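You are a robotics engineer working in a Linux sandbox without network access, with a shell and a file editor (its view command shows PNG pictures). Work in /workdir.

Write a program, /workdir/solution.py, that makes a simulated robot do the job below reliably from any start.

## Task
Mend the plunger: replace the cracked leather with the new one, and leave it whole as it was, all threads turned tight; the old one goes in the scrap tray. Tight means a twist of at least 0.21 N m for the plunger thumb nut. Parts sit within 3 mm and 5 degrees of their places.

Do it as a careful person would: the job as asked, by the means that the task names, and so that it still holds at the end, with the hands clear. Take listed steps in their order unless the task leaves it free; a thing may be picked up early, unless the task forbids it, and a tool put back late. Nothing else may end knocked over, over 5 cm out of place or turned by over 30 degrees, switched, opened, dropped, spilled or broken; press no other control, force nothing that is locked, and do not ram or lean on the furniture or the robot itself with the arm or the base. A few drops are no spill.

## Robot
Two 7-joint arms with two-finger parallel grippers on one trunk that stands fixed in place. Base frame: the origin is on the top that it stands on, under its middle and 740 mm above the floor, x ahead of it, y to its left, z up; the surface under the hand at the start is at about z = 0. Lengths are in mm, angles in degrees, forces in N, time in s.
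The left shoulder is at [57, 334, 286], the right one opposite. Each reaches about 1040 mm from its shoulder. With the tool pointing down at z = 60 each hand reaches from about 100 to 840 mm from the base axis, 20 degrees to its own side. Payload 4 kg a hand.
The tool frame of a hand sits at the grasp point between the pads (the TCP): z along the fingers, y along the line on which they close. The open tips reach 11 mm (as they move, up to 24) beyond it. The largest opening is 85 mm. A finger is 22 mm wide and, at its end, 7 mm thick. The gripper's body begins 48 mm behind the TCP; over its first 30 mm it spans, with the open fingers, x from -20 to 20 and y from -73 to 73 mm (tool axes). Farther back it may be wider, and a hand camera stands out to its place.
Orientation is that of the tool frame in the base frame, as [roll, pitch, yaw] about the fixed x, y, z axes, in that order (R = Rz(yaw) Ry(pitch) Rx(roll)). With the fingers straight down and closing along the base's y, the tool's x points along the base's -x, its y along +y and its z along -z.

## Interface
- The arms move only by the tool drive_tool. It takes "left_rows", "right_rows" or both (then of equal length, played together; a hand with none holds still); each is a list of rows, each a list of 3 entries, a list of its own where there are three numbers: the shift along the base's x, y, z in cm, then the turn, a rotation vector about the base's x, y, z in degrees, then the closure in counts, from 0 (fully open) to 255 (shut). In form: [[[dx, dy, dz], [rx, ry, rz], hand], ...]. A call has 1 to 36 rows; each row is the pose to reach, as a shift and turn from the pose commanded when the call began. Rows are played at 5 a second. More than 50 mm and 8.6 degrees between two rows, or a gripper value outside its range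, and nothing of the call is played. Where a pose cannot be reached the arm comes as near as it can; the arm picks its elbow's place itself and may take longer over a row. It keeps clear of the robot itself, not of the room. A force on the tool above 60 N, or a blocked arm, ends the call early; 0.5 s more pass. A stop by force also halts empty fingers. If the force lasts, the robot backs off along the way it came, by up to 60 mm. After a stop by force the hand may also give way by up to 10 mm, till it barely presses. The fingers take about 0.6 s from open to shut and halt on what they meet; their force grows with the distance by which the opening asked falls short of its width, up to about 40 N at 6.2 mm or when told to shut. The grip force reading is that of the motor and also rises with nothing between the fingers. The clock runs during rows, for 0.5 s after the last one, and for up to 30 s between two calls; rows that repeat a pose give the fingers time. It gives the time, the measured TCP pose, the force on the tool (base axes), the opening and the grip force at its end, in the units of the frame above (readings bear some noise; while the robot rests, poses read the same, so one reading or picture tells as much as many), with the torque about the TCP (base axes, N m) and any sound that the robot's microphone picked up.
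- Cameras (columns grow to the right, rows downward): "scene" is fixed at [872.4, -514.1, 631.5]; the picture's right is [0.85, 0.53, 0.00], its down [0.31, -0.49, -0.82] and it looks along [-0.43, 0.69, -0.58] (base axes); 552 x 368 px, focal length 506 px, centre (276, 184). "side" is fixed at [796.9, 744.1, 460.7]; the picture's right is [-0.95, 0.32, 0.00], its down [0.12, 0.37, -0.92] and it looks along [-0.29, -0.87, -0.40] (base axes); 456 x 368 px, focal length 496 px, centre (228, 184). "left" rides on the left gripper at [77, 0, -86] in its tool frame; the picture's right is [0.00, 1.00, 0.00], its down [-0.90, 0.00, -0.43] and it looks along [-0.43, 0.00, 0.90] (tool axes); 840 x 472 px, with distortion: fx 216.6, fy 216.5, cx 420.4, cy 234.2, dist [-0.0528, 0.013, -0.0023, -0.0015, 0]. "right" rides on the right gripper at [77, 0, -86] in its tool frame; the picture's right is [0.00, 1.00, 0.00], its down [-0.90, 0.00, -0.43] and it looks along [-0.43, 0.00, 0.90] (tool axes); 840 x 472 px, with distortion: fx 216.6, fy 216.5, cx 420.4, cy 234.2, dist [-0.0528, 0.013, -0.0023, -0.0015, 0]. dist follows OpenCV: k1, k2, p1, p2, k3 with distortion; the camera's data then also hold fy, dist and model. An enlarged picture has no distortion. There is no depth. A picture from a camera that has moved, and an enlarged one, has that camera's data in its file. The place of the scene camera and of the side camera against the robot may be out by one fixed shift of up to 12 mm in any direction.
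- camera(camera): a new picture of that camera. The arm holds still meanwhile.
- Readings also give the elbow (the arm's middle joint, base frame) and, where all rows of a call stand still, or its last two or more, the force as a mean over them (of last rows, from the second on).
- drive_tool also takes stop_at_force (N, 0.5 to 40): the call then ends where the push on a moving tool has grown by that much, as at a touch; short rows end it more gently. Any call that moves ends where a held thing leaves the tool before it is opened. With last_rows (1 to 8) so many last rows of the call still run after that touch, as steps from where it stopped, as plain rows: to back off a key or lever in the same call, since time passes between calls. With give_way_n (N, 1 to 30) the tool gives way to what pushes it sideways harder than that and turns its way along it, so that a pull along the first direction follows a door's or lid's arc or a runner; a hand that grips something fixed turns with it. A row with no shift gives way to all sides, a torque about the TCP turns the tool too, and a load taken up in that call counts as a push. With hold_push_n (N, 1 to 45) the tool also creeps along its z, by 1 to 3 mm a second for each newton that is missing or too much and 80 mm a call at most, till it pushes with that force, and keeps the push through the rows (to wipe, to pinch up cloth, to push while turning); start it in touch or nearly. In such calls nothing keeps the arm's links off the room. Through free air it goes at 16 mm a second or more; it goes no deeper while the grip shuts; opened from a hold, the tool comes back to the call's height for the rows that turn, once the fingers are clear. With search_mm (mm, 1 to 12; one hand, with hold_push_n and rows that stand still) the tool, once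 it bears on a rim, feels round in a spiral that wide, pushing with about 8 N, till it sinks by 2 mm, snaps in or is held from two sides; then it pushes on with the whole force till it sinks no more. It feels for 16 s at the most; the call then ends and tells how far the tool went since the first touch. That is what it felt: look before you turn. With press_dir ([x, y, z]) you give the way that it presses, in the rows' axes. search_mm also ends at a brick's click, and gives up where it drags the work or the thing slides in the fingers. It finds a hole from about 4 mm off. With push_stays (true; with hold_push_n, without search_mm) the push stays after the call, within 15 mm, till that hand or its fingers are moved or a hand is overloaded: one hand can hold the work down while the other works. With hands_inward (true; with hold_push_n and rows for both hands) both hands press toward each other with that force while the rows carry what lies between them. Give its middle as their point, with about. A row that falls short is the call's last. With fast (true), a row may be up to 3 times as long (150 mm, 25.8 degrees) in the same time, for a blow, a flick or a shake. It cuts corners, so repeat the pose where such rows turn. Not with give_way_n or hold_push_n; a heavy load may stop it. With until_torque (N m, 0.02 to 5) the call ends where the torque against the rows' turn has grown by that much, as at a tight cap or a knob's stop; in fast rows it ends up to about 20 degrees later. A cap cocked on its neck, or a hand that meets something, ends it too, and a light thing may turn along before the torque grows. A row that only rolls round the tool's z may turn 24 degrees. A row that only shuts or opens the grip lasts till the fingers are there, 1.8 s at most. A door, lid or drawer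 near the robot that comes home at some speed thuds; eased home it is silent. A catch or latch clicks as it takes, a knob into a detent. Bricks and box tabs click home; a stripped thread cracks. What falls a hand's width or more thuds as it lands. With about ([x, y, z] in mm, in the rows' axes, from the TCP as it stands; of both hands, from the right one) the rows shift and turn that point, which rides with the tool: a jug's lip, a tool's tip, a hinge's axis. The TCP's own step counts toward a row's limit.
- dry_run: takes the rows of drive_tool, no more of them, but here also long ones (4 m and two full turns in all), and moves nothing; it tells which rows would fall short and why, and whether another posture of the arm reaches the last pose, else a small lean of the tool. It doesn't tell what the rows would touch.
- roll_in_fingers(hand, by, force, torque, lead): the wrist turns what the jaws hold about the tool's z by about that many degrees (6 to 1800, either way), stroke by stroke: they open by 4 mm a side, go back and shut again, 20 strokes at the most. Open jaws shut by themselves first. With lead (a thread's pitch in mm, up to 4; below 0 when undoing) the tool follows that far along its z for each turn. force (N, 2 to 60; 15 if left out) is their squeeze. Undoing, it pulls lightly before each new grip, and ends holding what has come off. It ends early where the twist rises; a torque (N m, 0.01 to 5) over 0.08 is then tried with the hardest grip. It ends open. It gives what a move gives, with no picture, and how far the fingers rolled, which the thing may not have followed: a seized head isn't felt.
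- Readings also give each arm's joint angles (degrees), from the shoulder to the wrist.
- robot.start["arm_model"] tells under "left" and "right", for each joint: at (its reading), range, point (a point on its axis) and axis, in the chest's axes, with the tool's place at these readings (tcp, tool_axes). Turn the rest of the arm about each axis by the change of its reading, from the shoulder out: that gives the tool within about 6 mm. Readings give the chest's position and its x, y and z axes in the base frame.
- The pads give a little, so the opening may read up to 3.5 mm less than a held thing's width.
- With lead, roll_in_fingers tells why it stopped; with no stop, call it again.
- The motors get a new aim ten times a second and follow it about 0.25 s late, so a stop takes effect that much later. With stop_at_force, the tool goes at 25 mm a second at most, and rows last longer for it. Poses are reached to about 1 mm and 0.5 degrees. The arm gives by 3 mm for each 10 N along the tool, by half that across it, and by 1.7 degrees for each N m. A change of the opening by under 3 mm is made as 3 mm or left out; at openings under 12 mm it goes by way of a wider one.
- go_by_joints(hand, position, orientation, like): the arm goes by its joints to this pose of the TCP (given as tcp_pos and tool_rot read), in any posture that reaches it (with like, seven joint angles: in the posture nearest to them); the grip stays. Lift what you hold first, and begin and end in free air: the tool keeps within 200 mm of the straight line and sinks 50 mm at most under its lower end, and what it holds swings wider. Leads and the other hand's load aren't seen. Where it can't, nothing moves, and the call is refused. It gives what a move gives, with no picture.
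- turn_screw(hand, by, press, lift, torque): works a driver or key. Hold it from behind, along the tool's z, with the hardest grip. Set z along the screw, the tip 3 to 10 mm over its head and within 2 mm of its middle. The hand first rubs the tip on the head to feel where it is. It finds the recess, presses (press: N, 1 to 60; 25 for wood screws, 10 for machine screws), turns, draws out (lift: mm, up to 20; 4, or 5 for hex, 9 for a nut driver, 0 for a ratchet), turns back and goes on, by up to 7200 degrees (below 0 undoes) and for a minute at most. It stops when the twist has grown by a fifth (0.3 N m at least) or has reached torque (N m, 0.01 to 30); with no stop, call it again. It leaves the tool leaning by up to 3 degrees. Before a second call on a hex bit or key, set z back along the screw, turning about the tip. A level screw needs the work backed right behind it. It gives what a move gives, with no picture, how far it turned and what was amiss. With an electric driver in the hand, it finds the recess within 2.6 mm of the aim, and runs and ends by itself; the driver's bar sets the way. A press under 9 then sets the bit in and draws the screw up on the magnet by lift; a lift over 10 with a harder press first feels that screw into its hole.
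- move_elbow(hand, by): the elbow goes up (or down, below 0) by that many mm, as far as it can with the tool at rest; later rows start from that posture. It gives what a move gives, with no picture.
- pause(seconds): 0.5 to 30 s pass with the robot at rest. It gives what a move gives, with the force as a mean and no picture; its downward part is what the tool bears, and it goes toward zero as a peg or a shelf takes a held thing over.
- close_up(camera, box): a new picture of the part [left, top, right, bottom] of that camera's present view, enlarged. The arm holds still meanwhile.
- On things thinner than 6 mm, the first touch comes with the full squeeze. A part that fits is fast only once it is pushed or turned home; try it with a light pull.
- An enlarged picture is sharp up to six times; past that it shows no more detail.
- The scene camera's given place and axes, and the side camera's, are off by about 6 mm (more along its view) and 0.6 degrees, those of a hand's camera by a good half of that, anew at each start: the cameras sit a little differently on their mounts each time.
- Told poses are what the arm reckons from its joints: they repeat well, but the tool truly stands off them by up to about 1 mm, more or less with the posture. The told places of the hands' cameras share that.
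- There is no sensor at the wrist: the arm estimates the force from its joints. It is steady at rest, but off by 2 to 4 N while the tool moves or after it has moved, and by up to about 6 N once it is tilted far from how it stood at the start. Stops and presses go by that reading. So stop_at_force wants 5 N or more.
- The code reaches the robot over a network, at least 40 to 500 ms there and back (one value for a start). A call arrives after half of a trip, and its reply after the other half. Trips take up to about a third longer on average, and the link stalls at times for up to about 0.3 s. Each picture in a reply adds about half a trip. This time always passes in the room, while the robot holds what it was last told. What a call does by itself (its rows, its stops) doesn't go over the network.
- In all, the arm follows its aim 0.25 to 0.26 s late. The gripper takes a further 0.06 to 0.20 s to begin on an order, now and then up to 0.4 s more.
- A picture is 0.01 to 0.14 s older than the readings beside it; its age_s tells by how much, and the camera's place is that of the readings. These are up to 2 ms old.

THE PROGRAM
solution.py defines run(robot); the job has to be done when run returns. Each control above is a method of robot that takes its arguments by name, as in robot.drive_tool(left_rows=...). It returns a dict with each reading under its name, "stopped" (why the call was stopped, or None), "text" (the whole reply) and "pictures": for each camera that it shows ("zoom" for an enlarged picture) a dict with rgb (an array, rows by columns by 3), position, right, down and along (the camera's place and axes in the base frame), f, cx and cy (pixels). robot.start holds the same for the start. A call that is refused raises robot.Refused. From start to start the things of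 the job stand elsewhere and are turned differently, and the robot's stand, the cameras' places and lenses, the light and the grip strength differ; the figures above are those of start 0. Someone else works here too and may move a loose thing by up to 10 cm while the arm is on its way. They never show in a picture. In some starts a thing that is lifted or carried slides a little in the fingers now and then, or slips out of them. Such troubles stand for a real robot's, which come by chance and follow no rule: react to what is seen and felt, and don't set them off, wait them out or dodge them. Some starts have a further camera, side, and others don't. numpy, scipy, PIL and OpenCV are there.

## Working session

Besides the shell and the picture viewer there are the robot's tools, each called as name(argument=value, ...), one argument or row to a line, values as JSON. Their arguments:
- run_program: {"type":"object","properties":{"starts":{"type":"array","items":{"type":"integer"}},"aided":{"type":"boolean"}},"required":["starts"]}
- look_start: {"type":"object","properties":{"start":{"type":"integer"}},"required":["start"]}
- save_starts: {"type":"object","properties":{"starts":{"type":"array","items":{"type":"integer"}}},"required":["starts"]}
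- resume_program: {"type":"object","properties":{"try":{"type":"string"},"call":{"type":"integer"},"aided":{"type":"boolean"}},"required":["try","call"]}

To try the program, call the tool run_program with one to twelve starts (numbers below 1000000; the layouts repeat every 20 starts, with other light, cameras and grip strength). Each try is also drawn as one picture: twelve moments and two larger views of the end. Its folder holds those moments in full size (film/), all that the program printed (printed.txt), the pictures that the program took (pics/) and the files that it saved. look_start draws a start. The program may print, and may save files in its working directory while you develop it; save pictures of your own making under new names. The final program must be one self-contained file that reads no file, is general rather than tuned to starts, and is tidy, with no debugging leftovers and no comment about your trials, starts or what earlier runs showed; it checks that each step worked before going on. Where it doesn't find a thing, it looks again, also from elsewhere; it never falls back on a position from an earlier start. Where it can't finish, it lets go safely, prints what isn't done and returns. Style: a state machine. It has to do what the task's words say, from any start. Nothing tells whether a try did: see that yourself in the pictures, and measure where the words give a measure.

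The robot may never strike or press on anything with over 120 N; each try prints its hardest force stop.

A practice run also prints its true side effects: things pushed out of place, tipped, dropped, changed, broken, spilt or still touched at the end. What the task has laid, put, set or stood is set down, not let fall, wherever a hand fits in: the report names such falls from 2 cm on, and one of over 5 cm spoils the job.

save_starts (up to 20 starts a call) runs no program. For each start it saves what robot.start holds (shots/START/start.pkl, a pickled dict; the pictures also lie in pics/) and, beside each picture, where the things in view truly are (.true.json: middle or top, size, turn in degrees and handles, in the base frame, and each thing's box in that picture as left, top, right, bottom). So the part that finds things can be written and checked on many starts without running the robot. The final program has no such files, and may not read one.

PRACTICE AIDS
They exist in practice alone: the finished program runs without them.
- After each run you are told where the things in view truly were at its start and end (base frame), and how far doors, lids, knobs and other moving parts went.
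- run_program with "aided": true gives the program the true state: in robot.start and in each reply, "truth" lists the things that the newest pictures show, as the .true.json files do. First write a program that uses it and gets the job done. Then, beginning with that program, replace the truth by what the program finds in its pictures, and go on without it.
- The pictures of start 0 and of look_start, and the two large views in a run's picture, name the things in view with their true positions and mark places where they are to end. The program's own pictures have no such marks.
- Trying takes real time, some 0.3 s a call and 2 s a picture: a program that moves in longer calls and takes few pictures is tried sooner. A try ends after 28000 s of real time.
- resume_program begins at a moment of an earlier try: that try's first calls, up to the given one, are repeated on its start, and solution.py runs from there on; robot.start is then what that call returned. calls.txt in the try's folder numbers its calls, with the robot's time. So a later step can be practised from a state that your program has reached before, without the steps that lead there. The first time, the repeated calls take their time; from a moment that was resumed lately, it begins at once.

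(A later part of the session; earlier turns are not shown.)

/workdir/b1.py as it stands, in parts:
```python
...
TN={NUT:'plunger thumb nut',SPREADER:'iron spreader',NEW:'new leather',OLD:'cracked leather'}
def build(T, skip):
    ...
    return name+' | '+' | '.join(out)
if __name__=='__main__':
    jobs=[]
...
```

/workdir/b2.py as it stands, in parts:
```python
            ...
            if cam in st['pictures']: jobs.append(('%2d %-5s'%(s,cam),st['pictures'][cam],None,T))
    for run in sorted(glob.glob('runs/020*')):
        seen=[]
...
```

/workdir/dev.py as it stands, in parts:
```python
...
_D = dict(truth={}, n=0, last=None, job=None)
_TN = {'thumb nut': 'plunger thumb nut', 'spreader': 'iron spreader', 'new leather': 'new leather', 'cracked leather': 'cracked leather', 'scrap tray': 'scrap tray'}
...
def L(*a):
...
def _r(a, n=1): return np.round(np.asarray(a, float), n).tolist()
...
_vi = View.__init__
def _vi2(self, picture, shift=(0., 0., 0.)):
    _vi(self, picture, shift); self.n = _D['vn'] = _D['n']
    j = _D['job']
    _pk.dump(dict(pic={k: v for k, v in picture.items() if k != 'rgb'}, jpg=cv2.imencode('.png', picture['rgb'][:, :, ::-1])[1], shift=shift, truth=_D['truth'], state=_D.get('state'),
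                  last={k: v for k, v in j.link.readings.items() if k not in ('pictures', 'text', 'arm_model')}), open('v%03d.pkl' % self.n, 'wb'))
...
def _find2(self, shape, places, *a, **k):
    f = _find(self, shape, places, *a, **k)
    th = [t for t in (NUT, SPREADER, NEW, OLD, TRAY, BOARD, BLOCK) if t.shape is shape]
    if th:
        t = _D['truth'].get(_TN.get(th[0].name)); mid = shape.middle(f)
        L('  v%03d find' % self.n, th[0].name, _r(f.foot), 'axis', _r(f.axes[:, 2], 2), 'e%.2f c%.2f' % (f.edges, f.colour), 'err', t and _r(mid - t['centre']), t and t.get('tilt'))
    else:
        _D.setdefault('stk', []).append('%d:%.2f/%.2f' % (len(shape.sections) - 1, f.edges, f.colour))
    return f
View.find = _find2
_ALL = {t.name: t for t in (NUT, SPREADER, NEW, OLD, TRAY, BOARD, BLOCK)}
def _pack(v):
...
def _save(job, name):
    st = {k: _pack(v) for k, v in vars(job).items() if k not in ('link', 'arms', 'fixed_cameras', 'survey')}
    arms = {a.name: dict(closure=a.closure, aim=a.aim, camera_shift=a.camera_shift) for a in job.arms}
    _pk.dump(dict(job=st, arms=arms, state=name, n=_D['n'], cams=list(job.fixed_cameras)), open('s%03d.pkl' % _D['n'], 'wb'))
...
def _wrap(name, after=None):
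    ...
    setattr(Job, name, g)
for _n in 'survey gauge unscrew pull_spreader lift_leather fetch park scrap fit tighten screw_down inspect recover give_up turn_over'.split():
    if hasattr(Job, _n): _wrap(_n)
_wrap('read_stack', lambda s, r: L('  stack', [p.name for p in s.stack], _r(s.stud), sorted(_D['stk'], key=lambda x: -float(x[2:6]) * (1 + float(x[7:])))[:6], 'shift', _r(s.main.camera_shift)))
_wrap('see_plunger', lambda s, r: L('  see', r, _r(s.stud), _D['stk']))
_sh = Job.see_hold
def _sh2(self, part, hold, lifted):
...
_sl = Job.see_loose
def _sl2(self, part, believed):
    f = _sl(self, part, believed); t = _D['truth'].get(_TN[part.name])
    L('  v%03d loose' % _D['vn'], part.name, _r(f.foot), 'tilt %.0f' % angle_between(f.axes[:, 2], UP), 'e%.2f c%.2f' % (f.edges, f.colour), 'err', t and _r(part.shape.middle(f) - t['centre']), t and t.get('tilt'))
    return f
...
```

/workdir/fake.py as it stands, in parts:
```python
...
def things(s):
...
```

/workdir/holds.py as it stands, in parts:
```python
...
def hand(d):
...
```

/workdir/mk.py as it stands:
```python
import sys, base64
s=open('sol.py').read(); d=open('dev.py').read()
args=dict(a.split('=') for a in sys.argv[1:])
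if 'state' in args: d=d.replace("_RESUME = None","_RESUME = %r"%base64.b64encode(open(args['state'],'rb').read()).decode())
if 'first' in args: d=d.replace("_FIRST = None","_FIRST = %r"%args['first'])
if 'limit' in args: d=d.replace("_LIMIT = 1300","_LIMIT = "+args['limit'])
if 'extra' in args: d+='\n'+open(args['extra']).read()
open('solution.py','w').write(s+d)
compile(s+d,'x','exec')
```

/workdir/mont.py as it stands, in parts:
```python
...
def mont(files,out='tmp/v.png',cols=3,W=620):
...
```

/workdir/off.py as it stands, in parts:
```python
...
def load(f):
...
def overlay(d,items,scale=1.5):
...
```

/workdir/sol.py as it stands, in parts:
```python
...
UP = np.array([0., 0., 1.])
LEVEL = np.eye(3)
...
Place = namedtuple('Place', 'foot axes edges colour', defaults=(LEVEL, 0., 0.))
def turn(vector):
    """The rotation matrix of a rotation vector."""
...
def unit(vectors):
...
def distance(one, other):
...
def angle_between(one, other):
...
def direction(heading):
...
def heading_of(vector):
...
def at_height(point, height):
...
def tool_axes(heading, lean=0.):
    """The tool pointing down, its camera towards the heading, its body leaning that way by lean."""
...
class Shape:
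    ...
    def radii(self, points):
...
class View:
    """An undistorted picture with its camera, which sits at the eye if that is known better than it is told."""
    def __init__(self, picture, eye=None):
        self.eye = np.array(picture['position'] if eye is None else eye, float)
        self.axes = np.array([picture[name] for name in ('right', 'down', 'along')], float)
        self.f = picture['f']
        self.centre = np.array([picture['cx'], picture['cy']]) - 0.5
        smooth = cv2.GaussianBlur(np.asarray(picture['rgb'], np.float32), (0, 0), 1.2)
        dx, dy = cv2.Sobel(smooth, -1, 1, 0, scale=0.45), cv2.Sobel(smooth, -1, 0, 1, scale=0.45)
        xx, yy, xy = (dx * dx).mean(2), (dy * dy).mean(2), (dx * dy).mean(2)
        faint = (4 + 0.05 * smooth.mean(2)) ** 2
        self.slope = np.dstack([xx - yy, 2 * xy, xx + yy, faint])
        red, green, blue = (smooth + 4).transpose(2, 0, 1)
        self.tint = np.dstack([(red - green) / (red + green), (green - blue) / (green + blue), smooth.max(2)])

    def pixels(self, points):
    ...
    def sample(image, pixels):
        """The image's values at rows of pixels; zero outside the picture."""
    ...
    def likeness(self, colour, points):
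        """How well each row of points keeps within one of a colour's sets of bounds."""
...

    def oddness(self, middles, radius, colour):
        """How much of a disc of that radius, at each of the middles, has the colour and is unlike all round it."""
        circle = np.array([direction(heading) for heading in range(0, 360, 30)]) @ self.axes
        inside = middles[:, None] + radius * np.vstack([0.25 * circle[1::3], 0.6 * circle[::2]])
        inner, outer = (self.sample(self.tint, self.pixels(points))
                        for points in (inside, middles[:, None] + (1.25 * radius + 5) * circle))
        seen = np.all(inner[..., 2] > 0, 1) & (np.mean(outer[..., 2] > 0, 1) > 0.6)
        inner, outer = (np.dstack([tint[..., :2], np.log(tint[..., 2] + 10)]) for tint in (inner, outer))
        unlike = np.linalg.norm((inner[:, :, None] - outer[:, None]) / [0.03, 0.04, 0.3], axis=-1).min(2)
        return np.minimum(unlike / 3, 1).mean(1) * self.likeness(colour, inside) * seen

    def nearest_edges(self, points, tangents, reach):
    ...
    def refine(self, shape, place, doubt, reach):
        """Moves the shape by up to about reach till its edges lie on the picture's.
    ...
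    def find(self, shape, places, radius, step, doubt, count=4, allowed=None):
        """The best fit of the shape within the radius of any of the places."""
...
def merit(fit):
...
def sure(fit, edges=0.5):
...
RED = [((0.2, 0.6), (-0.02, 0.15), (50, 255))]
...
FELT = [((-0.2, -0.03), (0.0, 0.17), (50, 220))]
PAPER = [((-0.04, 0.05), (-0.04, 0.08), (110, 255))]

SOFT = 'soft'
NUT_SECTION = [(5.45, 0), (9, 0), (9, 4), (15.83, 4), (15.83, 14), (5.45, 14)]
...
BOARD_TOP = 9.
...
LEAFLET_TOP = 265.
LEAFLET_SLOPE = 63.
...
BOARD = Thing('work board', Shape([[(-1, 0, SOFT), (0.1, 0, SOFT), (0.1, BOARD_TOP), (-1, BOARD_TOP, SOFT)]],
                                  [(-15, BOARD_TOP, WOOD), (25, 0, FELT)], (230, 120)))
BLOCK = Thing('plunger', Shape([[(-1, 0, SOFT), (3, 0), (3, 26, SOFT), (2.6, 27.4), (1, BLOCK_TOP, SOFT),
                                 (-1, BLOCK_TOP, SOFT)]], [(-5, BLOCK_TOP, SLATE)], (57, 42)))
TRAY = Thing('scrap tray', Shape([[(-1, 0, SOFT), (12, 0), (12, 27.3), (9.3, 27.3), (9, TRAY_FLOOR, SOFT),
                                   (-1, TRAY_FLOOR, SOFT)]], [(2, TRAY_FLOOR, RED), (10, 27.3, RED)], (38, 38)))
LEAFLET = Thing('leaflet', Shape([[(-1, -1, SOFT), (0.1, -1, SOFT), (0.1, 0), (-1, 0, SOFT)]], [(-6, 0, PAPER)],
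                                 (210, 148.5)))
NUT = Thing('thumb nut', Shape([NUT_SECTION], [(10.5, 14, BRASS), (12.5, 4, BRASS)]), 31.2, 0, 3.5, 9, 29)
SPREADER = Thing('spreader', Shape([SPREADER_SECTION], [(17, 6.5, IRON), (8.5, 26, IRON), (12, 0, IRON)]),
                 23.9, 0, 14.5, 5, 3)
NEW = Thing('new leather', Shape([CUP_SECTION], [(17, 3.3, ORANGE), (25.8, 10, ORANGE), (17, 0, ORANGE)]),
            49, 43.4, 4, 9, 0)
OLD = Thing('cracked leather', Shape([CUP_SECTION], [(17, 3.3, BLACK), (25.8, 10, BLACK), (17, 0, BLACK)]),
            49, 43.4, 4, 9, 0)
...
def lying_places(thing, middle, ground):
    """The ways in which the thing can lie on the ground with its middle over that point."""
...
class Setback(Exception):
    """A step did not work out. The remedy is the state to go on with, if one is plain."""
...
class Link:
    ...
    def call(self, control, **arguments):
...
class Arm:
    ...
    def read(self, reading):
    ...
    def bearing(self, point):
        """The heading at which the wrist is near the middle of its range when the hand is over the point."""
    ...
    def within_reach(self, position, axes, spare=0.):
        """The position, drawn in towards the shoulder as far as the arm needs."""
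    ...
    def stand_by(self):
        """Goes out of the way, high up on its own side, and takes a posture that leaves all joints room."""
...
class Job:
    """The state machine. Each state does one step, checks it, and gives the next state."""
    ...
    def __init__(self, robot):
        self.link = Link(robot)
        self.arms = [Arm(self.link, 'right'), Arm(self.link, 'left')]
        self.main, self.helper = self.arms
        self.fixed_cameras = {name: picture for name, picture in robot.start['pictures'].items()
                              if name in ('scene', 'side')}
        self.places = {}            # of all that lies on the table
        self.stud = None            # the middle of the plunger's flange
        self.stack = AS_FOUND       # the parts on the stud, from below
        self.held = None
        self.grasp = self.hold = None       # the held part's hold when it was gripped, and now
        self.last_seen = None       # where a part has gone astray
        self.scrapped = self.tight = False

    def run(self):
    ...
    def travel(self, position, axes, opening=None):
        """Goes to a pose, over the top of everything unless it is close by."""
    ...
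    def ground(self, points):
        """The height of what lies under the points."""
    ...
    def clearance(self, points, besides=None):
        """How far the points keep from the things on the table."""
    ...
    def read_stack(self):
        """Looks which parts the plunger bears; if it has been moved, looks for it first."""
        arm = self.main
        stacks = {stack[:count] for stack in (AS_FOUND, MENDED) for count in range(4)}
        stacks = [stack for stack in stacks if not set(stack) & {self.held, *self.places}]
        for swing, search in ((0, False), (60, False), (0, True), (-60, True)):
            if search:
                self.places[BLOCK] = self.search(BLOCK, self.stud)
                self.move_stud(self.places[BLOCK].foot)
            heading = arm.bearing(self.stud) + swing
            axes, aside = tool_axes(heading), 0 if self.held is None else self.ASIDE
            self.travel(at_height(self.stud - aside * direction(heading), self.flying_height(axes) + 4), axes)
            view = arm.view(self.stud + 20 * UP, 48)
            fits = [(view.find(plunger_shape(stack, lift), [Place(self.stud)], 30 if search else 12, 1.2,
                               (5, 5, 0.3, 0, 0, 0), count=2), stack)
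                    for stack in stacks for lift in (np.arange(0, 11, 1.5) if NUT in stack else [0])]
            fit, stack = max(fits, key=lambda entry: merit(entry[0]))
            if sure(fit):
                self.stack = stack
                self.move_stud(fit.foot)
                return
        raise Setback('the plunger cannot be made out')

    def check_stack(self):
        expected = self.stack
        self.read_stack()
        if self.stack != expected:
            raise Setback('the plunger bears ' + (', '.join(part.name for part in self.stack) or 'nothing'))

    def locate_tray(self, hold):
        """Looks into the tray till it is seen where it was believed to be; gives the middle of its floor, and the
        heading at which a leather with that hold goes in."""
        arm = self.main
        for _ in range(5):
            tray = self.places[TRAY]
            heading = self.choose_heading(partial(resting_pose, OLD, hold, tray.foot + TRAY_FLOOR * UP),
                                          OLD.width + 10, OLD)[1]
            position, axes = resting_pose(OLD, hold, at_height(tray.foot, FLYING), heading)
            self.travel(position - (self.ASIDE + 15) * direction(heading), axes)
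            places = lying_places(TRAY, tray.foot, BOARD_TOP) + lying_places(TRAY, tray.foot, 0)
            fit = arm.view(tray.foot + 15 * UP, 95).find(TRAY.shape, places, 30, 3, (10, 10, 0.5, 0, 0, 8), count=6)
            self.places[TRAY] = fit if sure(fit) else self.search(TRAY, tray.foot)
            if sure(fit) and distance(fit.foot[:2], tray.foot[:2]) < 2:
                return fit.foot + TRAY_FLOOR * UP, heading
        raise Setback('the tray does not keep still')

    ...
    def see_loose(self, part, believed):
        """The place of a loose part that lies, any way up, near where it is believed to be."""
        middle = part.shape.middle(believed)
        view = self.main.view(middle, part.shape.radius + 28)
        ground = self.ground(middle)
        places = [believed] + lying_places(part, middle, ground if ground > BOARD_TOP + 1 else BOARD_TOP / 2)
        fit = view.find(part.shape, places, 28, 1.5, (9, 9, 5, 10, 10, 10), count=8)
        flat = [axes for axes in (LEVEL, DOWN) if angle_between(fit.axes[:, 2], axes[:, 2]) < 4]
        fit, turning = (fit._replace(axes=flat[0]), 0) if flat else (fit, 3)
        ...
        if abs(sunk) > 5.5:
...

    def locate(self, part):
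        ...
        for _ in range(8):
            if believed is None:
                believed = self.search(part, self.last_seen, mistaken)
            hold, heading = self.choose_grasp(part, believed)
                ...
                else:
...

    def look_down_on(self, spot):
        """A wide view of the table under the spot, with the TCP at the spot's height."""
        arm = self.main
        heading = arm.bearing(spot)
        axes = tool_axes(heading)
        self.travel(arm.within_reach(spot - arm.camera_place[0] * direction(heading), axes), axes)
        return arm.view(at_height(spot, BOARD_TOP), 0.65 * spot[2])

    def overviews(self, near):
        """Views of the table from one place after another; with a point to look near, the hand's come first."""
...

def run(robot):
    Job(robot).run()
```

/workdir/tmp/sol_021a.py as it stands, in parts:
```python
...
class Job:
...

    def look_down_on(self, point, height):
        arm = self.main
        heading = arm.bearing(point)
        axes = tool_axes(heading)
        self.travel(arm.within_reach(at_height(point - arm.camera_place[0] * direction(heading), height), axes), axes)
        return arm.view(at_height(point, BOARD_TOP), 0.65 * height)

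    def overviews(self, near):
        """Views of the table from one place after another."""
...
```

```bash
cd /workdir; python3 - <<'E'
s=open('sol.py').read()
i=s.index('    def overviews(self, near):'); j=s.index('def run(robot):')
new='''    def overviews(self):
        """Views of the table, first by the fixed cameras, then from the hand."""
        if self.held is None:
            self.main.stand_by()
        for name in self.fixed_cameras:
            yield View(self.link.call('camera', camera=name)['pictures'][name])
        board = self.places.get(BOARD, Place(np.array([550., 0., 0.]), turn(90 * UP)))
        for along in (0, -190, 190):
            yield self.look_down_on(board.foot + along * board.axes[:, 0], 300 if BOARD in self.places else 380)

    def find_leaflet(self, view):
        """The best fit of the leaflet's face, which leans back from one of the board's long sides."""
        board, fits = self.places[BOARD], []
        for heading in heading_of(board.axes[:, 0]) + np.array([0, 180]):
            middle = at_height(board.foot + 250 * direction(heading + 90), LEAFLET_TOP / 2)
            places = [Place(middle, turn((heading + swing) * UP) @ turn([LEAFLET_SLOPE, 0, 0]))
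                      for swing in range(-20, 21, 4)]
            fits.append(view.find(LEAFLET.shape, places, 170, 10, (30, 30, 3, 0, 0, 5)))
        return max(fits, key=merit)

    def could_stand(self, thing, view, points):
        """Whether a thing could stand at the points: near the board, and a leather on bare ground."""
        board = self.places[BOARD]
        near = BOARD.shape.radii((points - board.foot) @ board.axes) < 120
        if thing is not NEW:
            return near
        ring = np.array([(NEW.shape.radius + 14) * direction(heading) - 8 * UP for heading in range(0, 360, 45)])
        return near & (self.clearance(points) > 10) & (view.likeness(GROUND, points[:, None] + ring) > 0.55)

    def search(self, thing):
        """The rough place of a thing that stands upright on or about the board."""
        for view in self.overviews():
            if thing is BOARD:
                fit = view.find(thing.shape, lying_places(thing, [550, 0], 0), 400, 12, (30, 30, 0, 0, 0, 5))
            elif thing is LEAFLET:
                fit = self.find_leaflet(view)
            else:
                places = lying_places(thing, self.places[BOARD].foot, BOARD_TOP)
                places, step, doubt = (places[:1], 2.5, (3, 8, 8, 8)) if thing is NEW else (places, 5, (0, 0, 0, 8))
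                fit = view.find(thing.shape, places, 400, step, (10, 10, *doubt), count=6,
                                allowed=partial(self.could_stand, thing, view))
            if sure(fit, 0.42 if thing is LEAFLET else 0.5):
                return Place(fit.foot, LEVEL if thing is NEW else fit.axes)
        raise Setback(f'the {thing.name} is nowhere to be seen')

    def odd_spots(self, part, view, mistaken):
        """The spots, not yet mistaken, where a view shows something of the part's colour and outline, with scores."""
        board = self.places[BOARD]
        ticks = [np.arange(-size, size, 4.) for size in BOARD.shape.core + 220]
        spots = board.foot + np.stack(np.meshgrid(*ticks, [0.]), -1).reshape(-1, 3) @ board.axes.T
        spots[:, 2] = self.ground(spots)
        odd = view.oddness(spots + 12 * UP, part.shape.radius, part.shape.swatches[0][2], GROUND)
        found = []
        for index in np.argsort(-odd)[:1500]:
            spot = spots[index]
            if len(found) == 4 or any(distance(spot, other) < 24 for other in mistaken + [at for _, at in found]):
                continue
            if self.clearance(spot + 12 * UP + np.outer(np.arange(0, 300, 6), unit(view.eye - spot)), part).min() > 2:
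                fit = view.find(part.shape, lying_places(part, spot, spot[2]), 14, 2, (8, 8, 3, 8, 8, 8), count=3)
                found.append((odd[index] * fit.edges, spot))
        return found

    def seek(self, part, mistaken):
        """The rough place of a part that has gone astray, looked for first where it was last seen."""
        board, found = self.places[BOARD], []
        stations = [board.foot + board.axes @ [along, 0, 0] for along in (0, -230, 230)]
        stations.sort(key=partial(distance, self.last_seen))
        for station, height in zip([self.last_seen] + stations, (240, 300, 300, 300)):
            found += self.odd_spots(part, self.look_down_on(station, height), mistaken)
            found.sort(key=lambda entry: -entry[0])
            if found and found[0][0] > 0.36:
                break
        if not found or found[0][0] < 0.1:
            raise Setback(f'the {part.name} is nowhere to be seen')
        return Place(found[0][1])


'''
s=s[:i]+new+s[j:]
s=s.replace('''    def look_down_on(self, spot):
        """A wide view of the table under the spot, with the TCP at the spot's height."""
        arm = self.main
        heading = arm.bearing(spot)
        axes = tool_axes(heading)
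        self.travel(arm.within_reach(spot - arm.camera_place[0] * direction(heading), axes), axes)
        return arm.view(at_height(spot, BOARD_TOP), 0.65 * spot[2])
''','''    def look_down_on(self, point, height):
        """A wide view of the table round the point."""
        arm = self.main
        heading = arm.bearing(point)
        axes = tool_axes(heading)
        self.travel(arm.within_reach(at_height(point - arm.camera_place[0] * direction(heading), height), axes), axes)
        return arm.view(at_height(point, BOARD_TOP), 0.65 * height)
''')
s=s.replace('''    def oddness(self, middles, radius, colour):
        """How much of a disc of that radius, at each of the middles, has the colour and is unlike all round it."""
''','''    def oddness(self, middles, radius, colour, ground):
        """How much of a disc of that radius, at each of the middles, has the colour and is unlike the ground round it."""
''')
s=s.replace('''        inner, outer = (self.sample(self.tint, self.pixels(points))
                        for points in (inside, middles[:, None] + (1.25 * radius + 5) * circle))
        seen = np.all(inner[..., 2] > 0, 1) & (np.mean(outer[..., 2] > 0, 1) > 0.6)
''','''        around = middles[:, None] + (1.25 * radius + 6) * circle
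        inner, outer = (self.sample(self.tint, self.pixels(points)) for points in (inside, around))
''')
s=s.replace('''        return np.minimum(unlike / 3, 1).mean(1) * self.likeness(colour, inside) * seen
''','''        bare = np.interp(self.likeness(ground, around), [0.3, 0.8], [0, 1])
        return np.minimum(unlike / 3, 1).mean(1) * self.likeness(colour, inside) * bare
''')
s=s.replace('''PAPER = [((-0.04, 0.05), (-0.04, 0.08), (110, 255))]
''','''PAPER = [((-0.04, 0.05), (-0.04, 0.08), (110, 255))]
GROUND = [((-0.2, 0.12), (-0.12, 0.22), (35, 255))] + RED
''')
s=s.replace("believed = self.search(part, self.last_seen, mistaken)","believed = self.seek(part, mistaken)")
s=s.replace("self.search(BLOCK, self.stud)","self.search(BLOCK)").replace("self.search(TRAY, tray.foot)","self.search(TRAY)")
open('sol.py','w').write(s)
E
cat > b4.py <<'E'
from b1 import *
class Rob:
    class Refused(Exception): pass
def one(a):
    s,pics,T=a
    j=Job.__new__(Job); j.places={}; j.overviews=lambda:(View(p) for p in pics); out=[]
    for th,n in ((BOARD,'plunger work board'),(LEAFLET,'plunger leaflet'),(BLOCK,'plunger body'),(TRAY,'scrap tray'),(NEW,'new leather')):
        try:
            j.places[th]=j.search(th); out.append('%s %3.0f'%(th.name[:5],distance(j.places[th].foot[:2],np.array(T[n]['centre'][:2])) if n in T else -1))
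        except Setback: out.append(th.name[:5]+' NONE')
    return str(s)+' '+' | '.join(out)
if __name__=='__main__':
    jobs=[]
    for run in sorted(glob.glob('runs/019*')+glob.glob('runs/020*')+glob.glob('runs/018*')):
        d=load(sorted(glob.glob(run+'/v*.pkl'))[0]); jobs.append((run[-11:],[d['pic']],{**fake.things(int(run.split('start')[1])%20),**d['truth']}))
    with Pool(2) as p:
        res=p.map(one,jobs)
    import re
    for o in res:
        v=[int(x) for x in re.findall(r' +(-?\d+)(?: \||$)',o)]
        if 'NONE' in o or max(v[:1]+v[2:])>25 or v[1]>55: print(o)
    print(len(res))
E
time python3 b4.py
cat > b5.py <<'E'
from b1 import *
def one(a):
    name,pic,eye,T=a
    v=View(pic,eye); out=[]
    for p,n in TN.items():
        j=build(T,p); c=np.array(T[n]['centre'])
        loose=distance(c[:2],j.places[BLOCK].foot[:2])>15
        u=v.pixels(c); inside=np.all(u>10) and np.all(u<np.array(pic['rgb'].shape[1::-1])-10)
        f=j.odd_spots(p,v,[]); t=max([s for s,at in f if distance(at[:2],c[:2])<22],default=0); b=max([s for s,at in f if distance(at[:2],c[:2])>=22],default=0)
        if loose and inside and t<max(b,0.36) or b>0.33: out.append('%s %s %3d T%.2f F%.2f'%(p.name[:5],'V' if loose and inside else '-',T[n].get('tilt',0),t,b))
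    return name+' '+' | '.join(out) if out else None
if __name__=='__main__':
    jobs=[]
    for run in sorted(glob.glob('runs/020*')):
        seen=[]
        for f in sorted(glob.glob(run+'/v*.pkl')):
            d=pickle.load(open(f,'rb'))
            if 320<d['pic']['position'][2]<400 and d['state']!='survey':
                key=(np.round(np.array(d['pic']['position'])/20).tolist(),[d['truth'][n]['centre'] for n in TN.values()])
                if key in seen: continue
                seen.append(key); d=load(f); jobs.append((f[5:-4].replace('_start',' '),d['pic'],d['view'].eye,d['truth']))
    with Pool(2) as p:
        for o in p.imap(one,jobs):
            if o: print(o)
    print(len(jobs))
E
time python3 b5.py
```

```text
020 82/v218 crack V   0 T0.31 F0.16
020 83/v086 crack -   0 T0.00 F0.34
020 83/v105 crack -   0 T0.00 F0.35
020 85/v091 sprea V 111 T0.28 F0.19
020 85/v298 crack V   0 T0.36 F0.17
020 88/v120 sprea V 111 T0.30 F0.14
020 92/v257 thumb V  90 T0.33 F0.31 | crack -   0 T0.00 F0.40
020 92/v326 crack -   0 T0.00 F0.36
020 92/v437 crack V   0 T0.32 F0.15
020 92/v537 thumb V   0 T0.00 F0.26 | sprea -   0 T0.00 F0.34 | crack V   0 T0.39 F0.40
020 92/v588 thumb V   0 T0.00 F0.25 | crack V   0 T0.00 F0.46
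020 93/v089 thumb V   0 T0.00 F0.21
020 98/v107 thumb V   0 T0.00 F0.20
020 98/v352 thumb V  90 T0.25 F0.19
020 98/v380 thumb V  90 T0.31 F0.22
020 98/v596 thumb V  90 T0.00 F0.41 | crack V   0 T0.39 F0.43
020 98/v612 thumb V  90 T0.23 F0.19 | crack V   0 T0.36 F0.21
38Traceback (most recent call last):
  File "/workdir/b4.py", line 15, in <module>
    d=load(sorted(glob.glob(run+'/v*.pkl'))[0]); jobs.append((run[-11:],[d['pic']],{**fake.things(int(run.split('start')[1])%20),**d['truth']}))
           ~~~~~~~~~~~~~~~~~~~~~~~~~~~~~~~~^^^
IndexError: list index out of range

real	0m0.479s
user	0m0.511s
sys	0m0.081s

real	1m41.568s
user	2m58.672s
sys	0m16.609s
```

```bash
cd /workdir; sed -i "s/+glob.glob('runs\/018\*')):/+glob.glob('runs\/018*')):\n        if not glob.glob(run+'\/v*.pkl'): continue/" b4.py; python3 - <<'E'
s=open('/workdir/b4.py').read()
s=s.replace("    with Pool(2) as p:","    for k in range(20): jobs.append((k,[pickle.load(open(f'shots/{k}/start.pkl','rb'))['pictures']['scene']],fake.things(k)))\n    with Pool(2) as p:")
open('/workdir/b4.py','w').write(s)
E
time python3 b4.py
cat > b6.py <<'E'
from b1 import *
def loose(run,n,part):
    d=load(f'runs/{run}/v{n}.pkl'); j=build(d['truth'],part); t=d['truth'][TN[part]]
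    class A:
        def view(s,*a): return d['view']
    j.main=A(); v=d['view']
    # believed: where the picture is centred
    ray=v.axes[2]+ (np.array(d['pic']['rgb'].shape[1::-1])/2-v.centre)/v.f@v.axes[:2]
    mid=v.eye+ray*(16-v.eye[2])/ray[2]
    f=j.see_loose(part,Place(at_height(mid,9)))
    return d,f,t,mid
if __name__=='__main__':
    d,f,t,mid=loose('020_start81','245',NUT)
    print(mid,t,NUT.shape.middle(f),angle_between(f.axes[:,2],UP),f.edges,f.colour)
    from mont import mont
    ims=[overlay(d,[(NUT.shape,f)],1.0)]
    v=d['view']; c=np.array(t['centre'])
    fits=[v.refine(NUT.shape,p,(3,3,2,10,10,10),2) for p in lying_places(NUT,c,9)]
    fits.sort(key=lambda f:-merit(f))
    for f in fits[:5]: print(NUT.shape.middle(f),f.axes[:,2],f.edges,f.colour)
    ims.append(overlay(d,[(NUT.shape,fits[0])],1.0)); mont(ims,'tmp/v.png',2,840)
E
python3 b6.py
```

```text
[440.7  48.   16. ] {'name': 'plunger thumb nut', 'centre': [453.0, 48.0, 24.0], 'size': [32.0, 32.0, 14.0], 'yaw': -9.0, 'tilt': 90, 'foot_top_z': [2.0, 47.0]} [450.86  43.11  18.41] 87.13635780342194 0.2820496442206631 0.9954687
[453.1   48.22  23.96] [-0.16 -0.99 -0.01] 0.72402391164189 1.0
[453.12  48.21  24.  ] [-0.16 -0.99 -0.01] 0.7230258451417273 1.0
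[451.9   48.05  17.98] [0.09 0.35 0.93] 0.2623068313342738 0.8888889
[452.33  47.86  16.51] [-0.04 -0.11 -0.99] 0.22791576489877882 1.0
[452.28  46.71  20.02] [-0.22  0.11  0.97] 0.24080675237925514 0.8888889multiprocessing.pool.RemoteTraceback: 
"""
Traceback (most recent call last):
  File "/workdir/b4.py", line 9, in one
    j.places[th]=j.search(th); out.append('%s %3.0f'%(th.name[:5],distance(j.places[th].foot[:2],np.array(T[n]['centre'][:2])) if n in T else -1))
                 ~~~~~~~~^^^^
  File "/workdir/sol.py", line 1400, in search
    fit = self.find_leaflet(view)
  File "/workdir/sol.py", line 1377, in find_leaflet
    board, fits = self.places[BOARD], []
                  ~~~~~~~~~~~^^^^^^^
KeyError: Thing(name='work board', shape=<sol.Shape object at 0x7f28758a9a90>, width=None, shut=None, tips=None, waist=None, seat=None)
"""

The above exception was the direct cause of the following exception:

Traceback (most recent call last):
  File "/workdir/b4.py", line 19, in <module>
    res=p.map(one,jobs)
KeyError: Thing(name='work board', shape=<sol.Shape object at 0x7f28752fc450>, width=None, shut=None, tips=None, waist=None, seat=None)

real	1m17.648s
user	2m19.559s
sys	0m7.883s
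```

View /workdir/tmp/v.png

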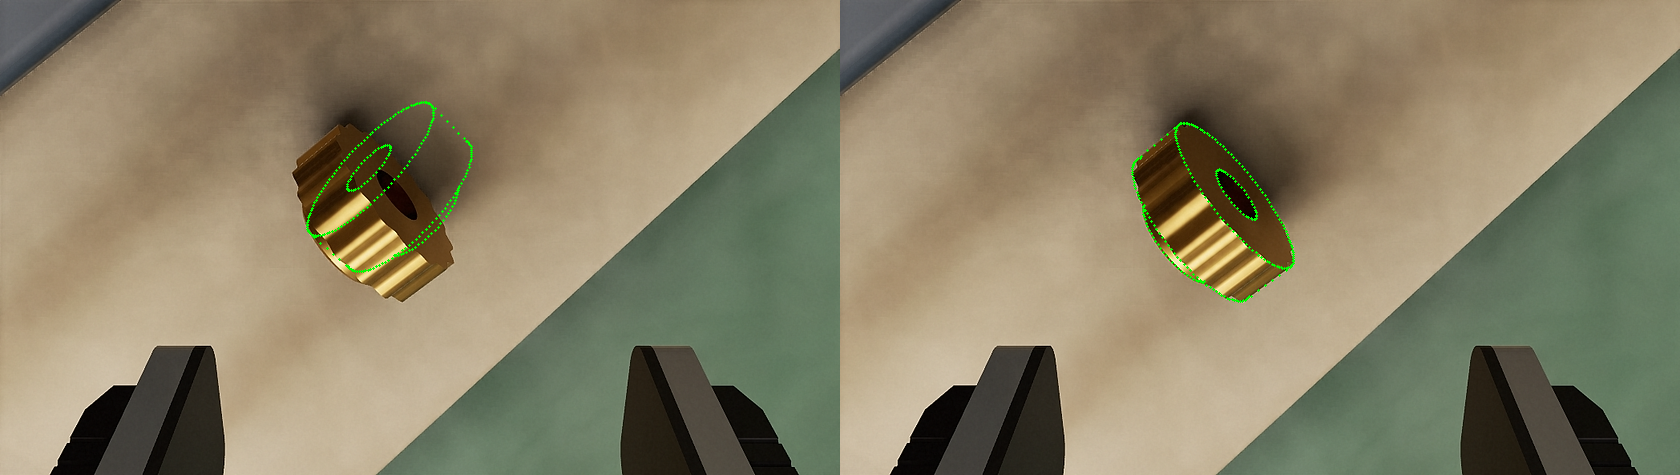

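```bash
cd /workdir; python3 - <<'E'
s=open('sol.py').read()
old='''        ground = self.ground(middle)
        places = [believed] + lying_places(part, middle, ground if ground > BOARD_TOP + 1 else BOARD_TOP / 2)
        fit = view.find(part.shape, places, 28, 1.5, (9, 9, 5, 10, 10, 10), count=8)
'''
new='''        places = [believed] + lying_places(part, middle, max(self.ground(middle), BOARD_TOP / 2))
        find = partial(view.find, part.shape, radius=28, step=1.5, doubt=(9, 9, 5, 10, 10, 10))
        fit = find(places, count=8)
        if not sure(fit, 0.65):
            fit = max([fit] + [find([place], count=2) for place in places], key=merit)
'''
assert old in s
open('sol.py','w').write(s.replace(old,new))
s=open('b4.py').read()
s=s.replace("d=load(sorted(glob.glob(run+'/v*.pkl'))[0]); jobs","d=load(sorted(glob.glob(run+'/v*.pkl'))[0])\n        if d.get('state')!='survey': continue\n        jobs")
open('b4.py','w').write(s)
E
cat > b7.py <<'E'
from b6 import *
def one(a):
    run,n,name,old=a; part=[p for p in TN if p.name==name][0]
    t0=time.time(); d,f,t,mid=loose(run,n,part)
    far=distance(mid[:2],np.array(t['centre'][:2]))
    return run[-7:],n,name[:5],t.get('tilt'),far,distance(part.shape.middle(f),np.array(t['centre'])),angle_between(f.axes[:,2],UP),f.edges,f.colour,old,time.time()-t0
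if __name__=='__main__':
    jobs=[]
    for run in sorted(glob.glob('runs/020*')):
        seen=set()
        for l in open(run+'/log.txt'):
            m=re.search(r'v(\d+) loose (.*?) \[(.*?)\] tilt (\d+) e(\S+)',l)
            if m:
                key=(m[2],tuple(np.round(np.array(eval(m[3]))/6)))
                if key not in seen and (float(m[5])<0.7 or int(m[4])>30): jobs.append((run[5:],m[1],m[2],m[5]))
                seen.add(key)
    print(len(jobs))
    with Pool(2) as p:
        for o in p.imap(one,jobs):
            if o[4]<30 and (o[5]>2 or o[7]<0.55) or o[4]>=30 and o[7]>0.4: print('%s v%s %s tilt %s off %.0f | err %.1f tilt %.0f e%.2f c%.2f old e%s %.0fs'%o)
E
python3 b6.py | head -1; time python3 b7.py; time python3 b4.py
```

```text
[440.7  48.   16. ] {'name': 'plunger thumb nut', 'centre': [453.0, 48.0, 24.0], 'size': [32.0, 32.0, 14.0], 'yaw': -9.0, 'tilt': 90, 'foot_top_z': [2.0, 47.0]} [453.31  47.96  24.69] 90.49699056705148 0.7183935224571055 1.0
168
start81 v266 thumb tilt 90 off 10 | err 6.6 tilt 93 e0.37 c1.00 old e0.29 2s
start81 v284 thumb tilt 90 off 275 | err 284.7 tilt 75 e0.43 c0.93 old e0.39 1s
start81 v293 thumb tilt 90 off 105 | err 93.8 tilt 90 e0.44 c0.88 old e0.27 2s
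start81 v302 thumb tilt 90 off 88 | err 99.7 tilt 92 e0.46 c0.48 old e0.44 2s
start81 v326 thumb tilt 90 off 10 | err 6.5 tilt 93 e0.35 c1.00 old e0.28 2s
start81 v344 thumb tilt 90 off 105 | err 93.5 tilt 90 e0.44 c0.89 old e0.29 2s
start81 v397 thumb tilt 90 off 9 | err 2.5 tilt 90 e0.52 c1.00 old e0.31 2s
start81 v415 thumb tilt 90 off 89 | err 100.5 tilt 92 e0.43 c0.40 old e0.42 2s
start81 v506 thumb tilt 90 off 105 | err 93.5 tilt 90 e0.41 c0.90 old e0.29 2s
start81 v525 thumb tilt 90 off 119 | err 126.7 tilt 95 e0.50 c0.61 old e0.30 2s
start81 v555 thumb tilt 90 off 27 | err 4.4 tilt 92 e0.51 c1.00 old e0.26 2s
start81 v564 thumb tilt 90 off 89 | err 105.2 tilt 89 e0.42 c0.33 old e0.40 2s
start82 v225 sprea tilt 180 off 2 | err 0.6 tilt 180 e0.49 c1.00 old e0.49 1s
start85 v115 sprea tilt 111 off 15 | err 3.6 tilt 110 e0.60 c1.00 old e0.60 3s
start87 v297 thumb tilt 90 off 172 | err 157.0 tilt 26 e0.47 c0.24 old e0.51 2s
start87 v303 thumb tilt 90 off 172 | err 159.3 tilt 13 e0.50 c0.58 old e0.52 2s
start87 v307 thumb tilt 90 off 161 | err 149.0 tilt 15 e0.58 c0.35 old e0.64 2s
start87 v328 thumb tilt 90 off 326 | err 324.4 tilt 82 e0.73 c0.63 old e0.73 1s
start92 v062 thumb tilt 180 off 2 | err 5.5 tilt 0 e0.42 c1.00 old e0.42 2s
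start92 v367 thumb tilt 0 off 1143 | err 1379.3 tilt 15 e0.44 c0.45 old e0.48 2s
start92 v373 thumb tilt 0 off 1197 | err 1411.3 tilt 22 e0.52 c0.51 old e0.39 2s
start92 v397 thumb tilt 0 off 1104 | err 1349.2 tilt 88 e0.50 c0.67 old e0.50 2s
start92 v404 thumb tilt 0 off 1120 | err 1358.9 tilt 85 e0.82 c0.92 old e0.72 0s
start92 v408 thumb tilt 0 off 1137 | err 1359.4 tilt 89 e0.45 c0.52 old e0.55 2s
start92 v420 thumb tilt 0 off 1112 | err 1361.4 tilt 96 e0.53 c0.99 old e0.34 2s
start92 v430 thumb tilt 0 off 1202 | err 1427.5 tilt 0 e0.48 c0.35 old e0.46 2s
start92 v473 thumb tilt 0 off 1156 | err 1411.7 tilt 82 e0.41 c0.59 old e0.32 2s
start92 v485 thumb tilt 0 off 1197 | err 1414.7 tilt 19 e0.47 c0.69 old e0.43 2s
start92 v489 thumb tilt 0 off 1206 | err 1416.6 tilt 7 e0.52 c0.81 old e0.58 2s
start92 v520 thumb tilt 0 off 1158 | err 1411.9 tilt 86 e0.46 c0.53 old e0.33 2s
start92 v530 thumb tilt 0 off 1475 | err 1676.7 tilt 81 e0.59 c1.00 old e0.59 1s
start92 v594 thumb tilt 0 off 1428 | err 1617.5 tilt 16 e0.57 c0.54 old e0.56 2s
start93 v140 sprea tilt 111 off 183 | err 189.3 tilt 113 e0.47 c1.00 old e0.44 2s
start93 v203 sprea tilt 111 off 182 | err 194.3 tilt 116 e0.56 c0.50 old e0.44 2s
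start93 v212 sprea tilt 111 off 156 | err 181.4 tilt 112 e0.43 c1.00 old e0.36 2s
start93 v269 sprea tilt 111 off 181 | err 178.8 tilt 115 e0.41 c1.00 old e0.59 2s
start94 v187 sprea tilt 0 off 11 | err 2.4 tilt 0 e0.77 c1.00 old e0.65 2s
start94 v189 sprea tilt 0 off 14 | err 2.3 tilt 0 e0.77 c1.00 old e0.69 1s
start94 v213 sprea tilt 111 off 22 | err 3.7 tilt 112 e0.70 c0.99 old e0.70 1s
start98 v398 thumb tilt 90 off 31 | err 7.4 tilt 31 e0.40 c0.98 old e0.35 2s
start98 v452 thumb tilt 90 off 72 | err 60.3 tilt 14 e0.43 c0.45 old e0.30 2s
start98 v579 thumb tilt 90 off 115 | err 134.5 tilt 88 e0.66 c0.99 old e0.66 1s
start98 v589 thumb tilt 90 off 225 | err 252.9 tilt 93 e0.51 c0.93 old e0.74 2s
start98 v624 thumb tilt 90 off 65 | err 54.7 tilt 90 e0.41 c0.57 old e0.37 2s
real	2m39.241s
user	5m14.898s
sys	0m0.831s
multiprocessing.pool.RemoteTraceback: 
"""
Traceback (most recent call last):
  File "/workdir/b4.py", line 9, in one
    j.places[th]=j.search(th); out.append('%s %3.0f'%(th.name[:5],distance(j.places[th].foot[:2],np.array(T[n]['centre'][:2])) if n in T else -1))
                 ~~~~~~~~^^^^
  File "/workdir/sol.py", line 1402, in search
    fit = self.find_leaflet(view)
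  File "/workdir/sol.py", line 1379, in find_leaflet
    board, fits = self.places[BOARD], []
                  ~~~~~~~~~~~^^^^^^^
KeyError: Thing(name='work board', shape=<sol.Shape object at 0x7f2bceb3da90>, width=None, shut=None, tips=None, waist=None, seat=None)
"""

The above exception was the direct cause of the following exception:

Traceback (most recent call last):
  File "/workdir/b4.py", line 21, in <module>
    res=p.map(one,jobs)
KeyError: Thing(name='work board', shape=<sol.Shape object at 0x7f2bce5f0350>, width=None, shut=None, tips=None, waist=None, seat=None)

real	1m15.253s
user	2m17.548s
sys	0m7.607s
```

```bash
cd /workdir; sed -i "s/except Setback: out.append(th.name\[:5\]+' NONE')/except (Setback,KeyError): out.append(th.name[:5]+' NONE')/" b4.py; time python3 b4.py 2>&1 | tail -30
```

```text
019_start65 work   16 | leafl  43 | plung  21 | scrap  20 | new l  32
019_start69 work   18 | leafl  47 | plung  17 | scrap  19 | new l  28
019_start72 work  NONE | leafl NONE | plung NONE | scrap NONE | new l NONE
020_start82 work   12 | leafl  41 | plung  22 | scrap  29 | new l  15
0 work   20 | leafl  35 | plung  27 | scrap  32 | new l  21
3 work   21 | leafl  38 | plung  17 | scrap  22 | new l  28
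44
real	1m30.330s
user	2m34.829s
sys	0m8.544s
```

```bash
cd /workdir; grep -E "find (work|plunger|scrap|new)" runs/019_start72/log.txt | head -8 | cut -c1-150; python3 - <<'E'
from off import *
d=load(sorted(glob.glob('runs/019_start72/v*.pkl'))[0])
f=d['view'].find(S.BOARD.shape, S.lying_places(S.BOARD, [550, 0], 0), 400, 12, (30, 30, 0, 0, 0, 5)); print(f)
cv2.imwrite('tmp/v.png',overlay(d,[(S.BOARD.shape,f)],1.5))
E
```

```text
  18.6   v005 find work board [511.5, -51.6, -0.0] axis [-0.0, 0.0, 1.0] e0.46 c0.60 err None None
  18.6   v006 find work board [525.7, -5.1, -0.0] axis [-0.0, 0.0, 1.0] e0.82 c0.78 err None None
  18.6   v007 find plunger [559.4, -109.0, 9.0] axis [0.0, -0.0, 1.0] e0.83 c0.78 err None None
  18.6   v008 find scrap tray [412.7, -8.3, 9.0] axis [0.0, -0.0, 1.0] e0.75 c0.99 err [1.7, -0.3, -0.4] 0
  18.6   v009 find new leather [385.0, -194.2, 7.0] axis [0.02, -0.04, 1.0] e0.80 c0.77 err [-0.8, -1.5, -2.6] 0
 395.0   v123 find scrap tray [412.7, -8.1, 8.9] axis [-0.0, -0.0, 1.0] e0.90 c1.00 err [0.7, -0.1, -0.5] 0
 396.2   v125 find scrap tray [412.8, -8.3, 8.7] axis [-0.0, -0.0, 1.0] e0.91 c1.00 err [0.8, -0.3, -0.6] 0
 413.5   v138 find new leather [387.7, -193.7, 9.0] axis [-0.0, -0.0, 1.0] e0.78 c0.91 err [1.6, 0.2, -0.6] 0
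Place(foot=array([ 5.11529323e+02, -5.15665125e+01, -9.67989109e-05]), axes=array([[ 1.63887905e-01, -9.86478968e-01, -1.59043039e-06],
       [ 9.86478968e-01,  1.63887905e-01,  3.14859555e-06],
       [-2.84537099e-06, -2.08494286e-06,  1.00000000e+00]]), edges=np.float64(0.46014279616155884), colour=np.float32(0.5958517))
```

View /workdir/tmp/v.png

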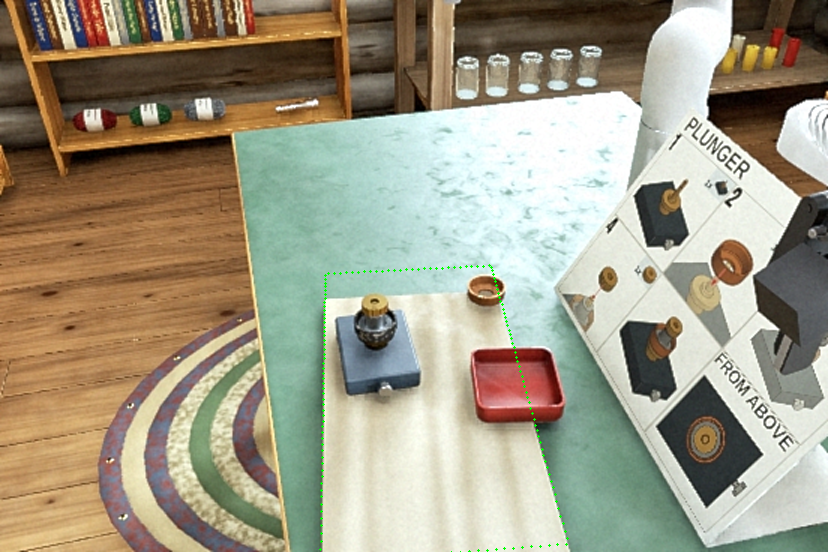

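```bash
cd /workdir; python3 - <<'E'
s=open('sol.py').read()
def rep(a,b):
    global s
    assert s.count(a)==1,(s.count(a),a); s=s.replace(a,b)
rep('''        self.places = {}
        for thing in (BOARD, LEAFLET, BLOCK, TRAY, NEW):
            self.places[thing] = self.search(thing)
''','''        self.places = {}
        self.places[BOARD] = self.search(BOARD)
        leaflet = max((self.find_leaflet(view) for view in self.fixed_views()), key=merit)
        if sure(leaflet, 0.4):
            self.places[LEAFLET] = leaflet
        for thing in (BLOCK, TRAY, NEW):
            self.places[thing] = self.search(thing)
''')
rep('''    def overviews(self):
        """Views of the table, first by the fixed cameras, then from the hand."""
        if self.held is None:
            self.main.stand_by()
        for name in self.fixed_cameras:
            yield View(self.link.call('camera', camera=name)['pictures'][name])
''','''    def fixed_views(self):
        if self.held is None:
            self.main.stand_by()
        for name in self.fixed_cameras:
            yield View(self.link.call('camera', camera=name)['pictures'][name])

    def overviews(self):
        """Views of the table, first by the fixed cameras, then from the hand."""
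        yield from self.fixed_views()
''')
rep('''            elif thing is LEAFLET:
                fit = self.find_leaflet(view)
''','')
rep("if sure(fit, 0.42 if thing is LEAFLET else 0.5):","if sure(fit):")
rep('''        self.fixed_cameras = {name: picture for name, picture in robot.start['pictures'].items()
                              if name in ('scene', 'side')}
''','''        self.fixed_cameras = [name for name in ('scene', 'side') if name in robot.start['pictures']]
''')
rep('''        """How much of a disc of that radius, at each of the middles, has the colour and is unlike the ground round it."""''','''        """How much of a disc at each of the middles has the colour, and is unlike the ground round it."""''')
open('sol.py','w').write(s)
s=open('dev.py').read()
rep('''def _vi2(self, picture, shift=(0., 0., 0.)):
    _vi(self, picture, shift);''','''def _vi2(self, picture, eye=None):
    _vi(self, picture, eye);''')
rep("shift=shift, truth","eye=self.eye, truth")
rep("(NUT, SPREADER, NEW, OLD, TRAY, BOARD, BLOCK) if t.shape is shape]","(NUT, SPREADER, NEW, OLD, TRAY, BOARD, BLOCK, LEAFLET) if t.shape is shape]\n    if _D.get('quiet'): return f")
rep("_ALL = {t.name: t for t in (NUT, SPREADER, NEW, OLD, TRAY, BOARD, BLOCK)}","_ALL = {t.name: t for t in (NUT, SPREADER, NEW, OLD, TRAY, BOARD, BLOCK, LEAFLET)}")
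rep("camera_shift=a.camera_shift)","camera_place=a.camera_place, barred=a.barred, cramped=a.cramped)")
rep("fit tighten","fit start_thread tighten")
rep("'shift', _r(s.main.camera_shift)","'cam', _r(s.main.camera_place)")
rep("_wrap('see_plunger', lambda s, r: L('  see', r, _r(s.stud), _D['stk']))\n","""_wrap('aim_at_stud', lambda s, r: L('  aim', _r(s.stud), _D['stk']))
_wrap('lower_over_stud', lambda s, r: L('  short', round(r, 1)))
_os = Job.odd_spots
def _os2(self, part, view, mistaken):
    _D['quiet'] = True; f = _os(self, part, view, mistaken); _D['quiet'] = False; t = _D['truth'].get(_TN[part.name])
    L('  v%03d odd' % view.n, part.name, [(round(float(a), 2), _r(b, 0)) for a, b in f], 'true', t and t['centre'], t and t.get('tilt'))
    return f
Job.odd_spots = _os2
""")
rep("    f = _sl(self, part, believed); t","    _D['quiet'] = True; f = _sl(self, part, believed); _D['quiet'] = False; t")
open('dev.py','w').write(s)
E
python3 -m pyflakes sol.py 2>/dev/null; awk 'length>120{print FILENAME": "FNR}' sol.py; python3 mk.py limit=1400; grep -n "last_seen" sol.py
```

```text
705:        self.last_seen = None       # where a part has gone astray
945:            self.last_seen = arm.pose()[0]
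1350:                    self.last_seen = believed.foot
1437:        stations.sort(key=partial(distance, self.last_seen))
1438:        for station, height in zip([self.last_seen] + stations, (240, 300, 300, 300)):
```

```bash
cd /workdir; python3 - <<'E'
s=open('sol.py').read()
a='''        if self.stack != expected:
'''
assert s.count(a)==1
open('sol.py','w').write(s.replace(a,a+'            self.last_seen = self.stud\n'))
E
python3 mk.py limit=1400; cp sol.py tmp/sol_021.py
```

```text
(no output)
```

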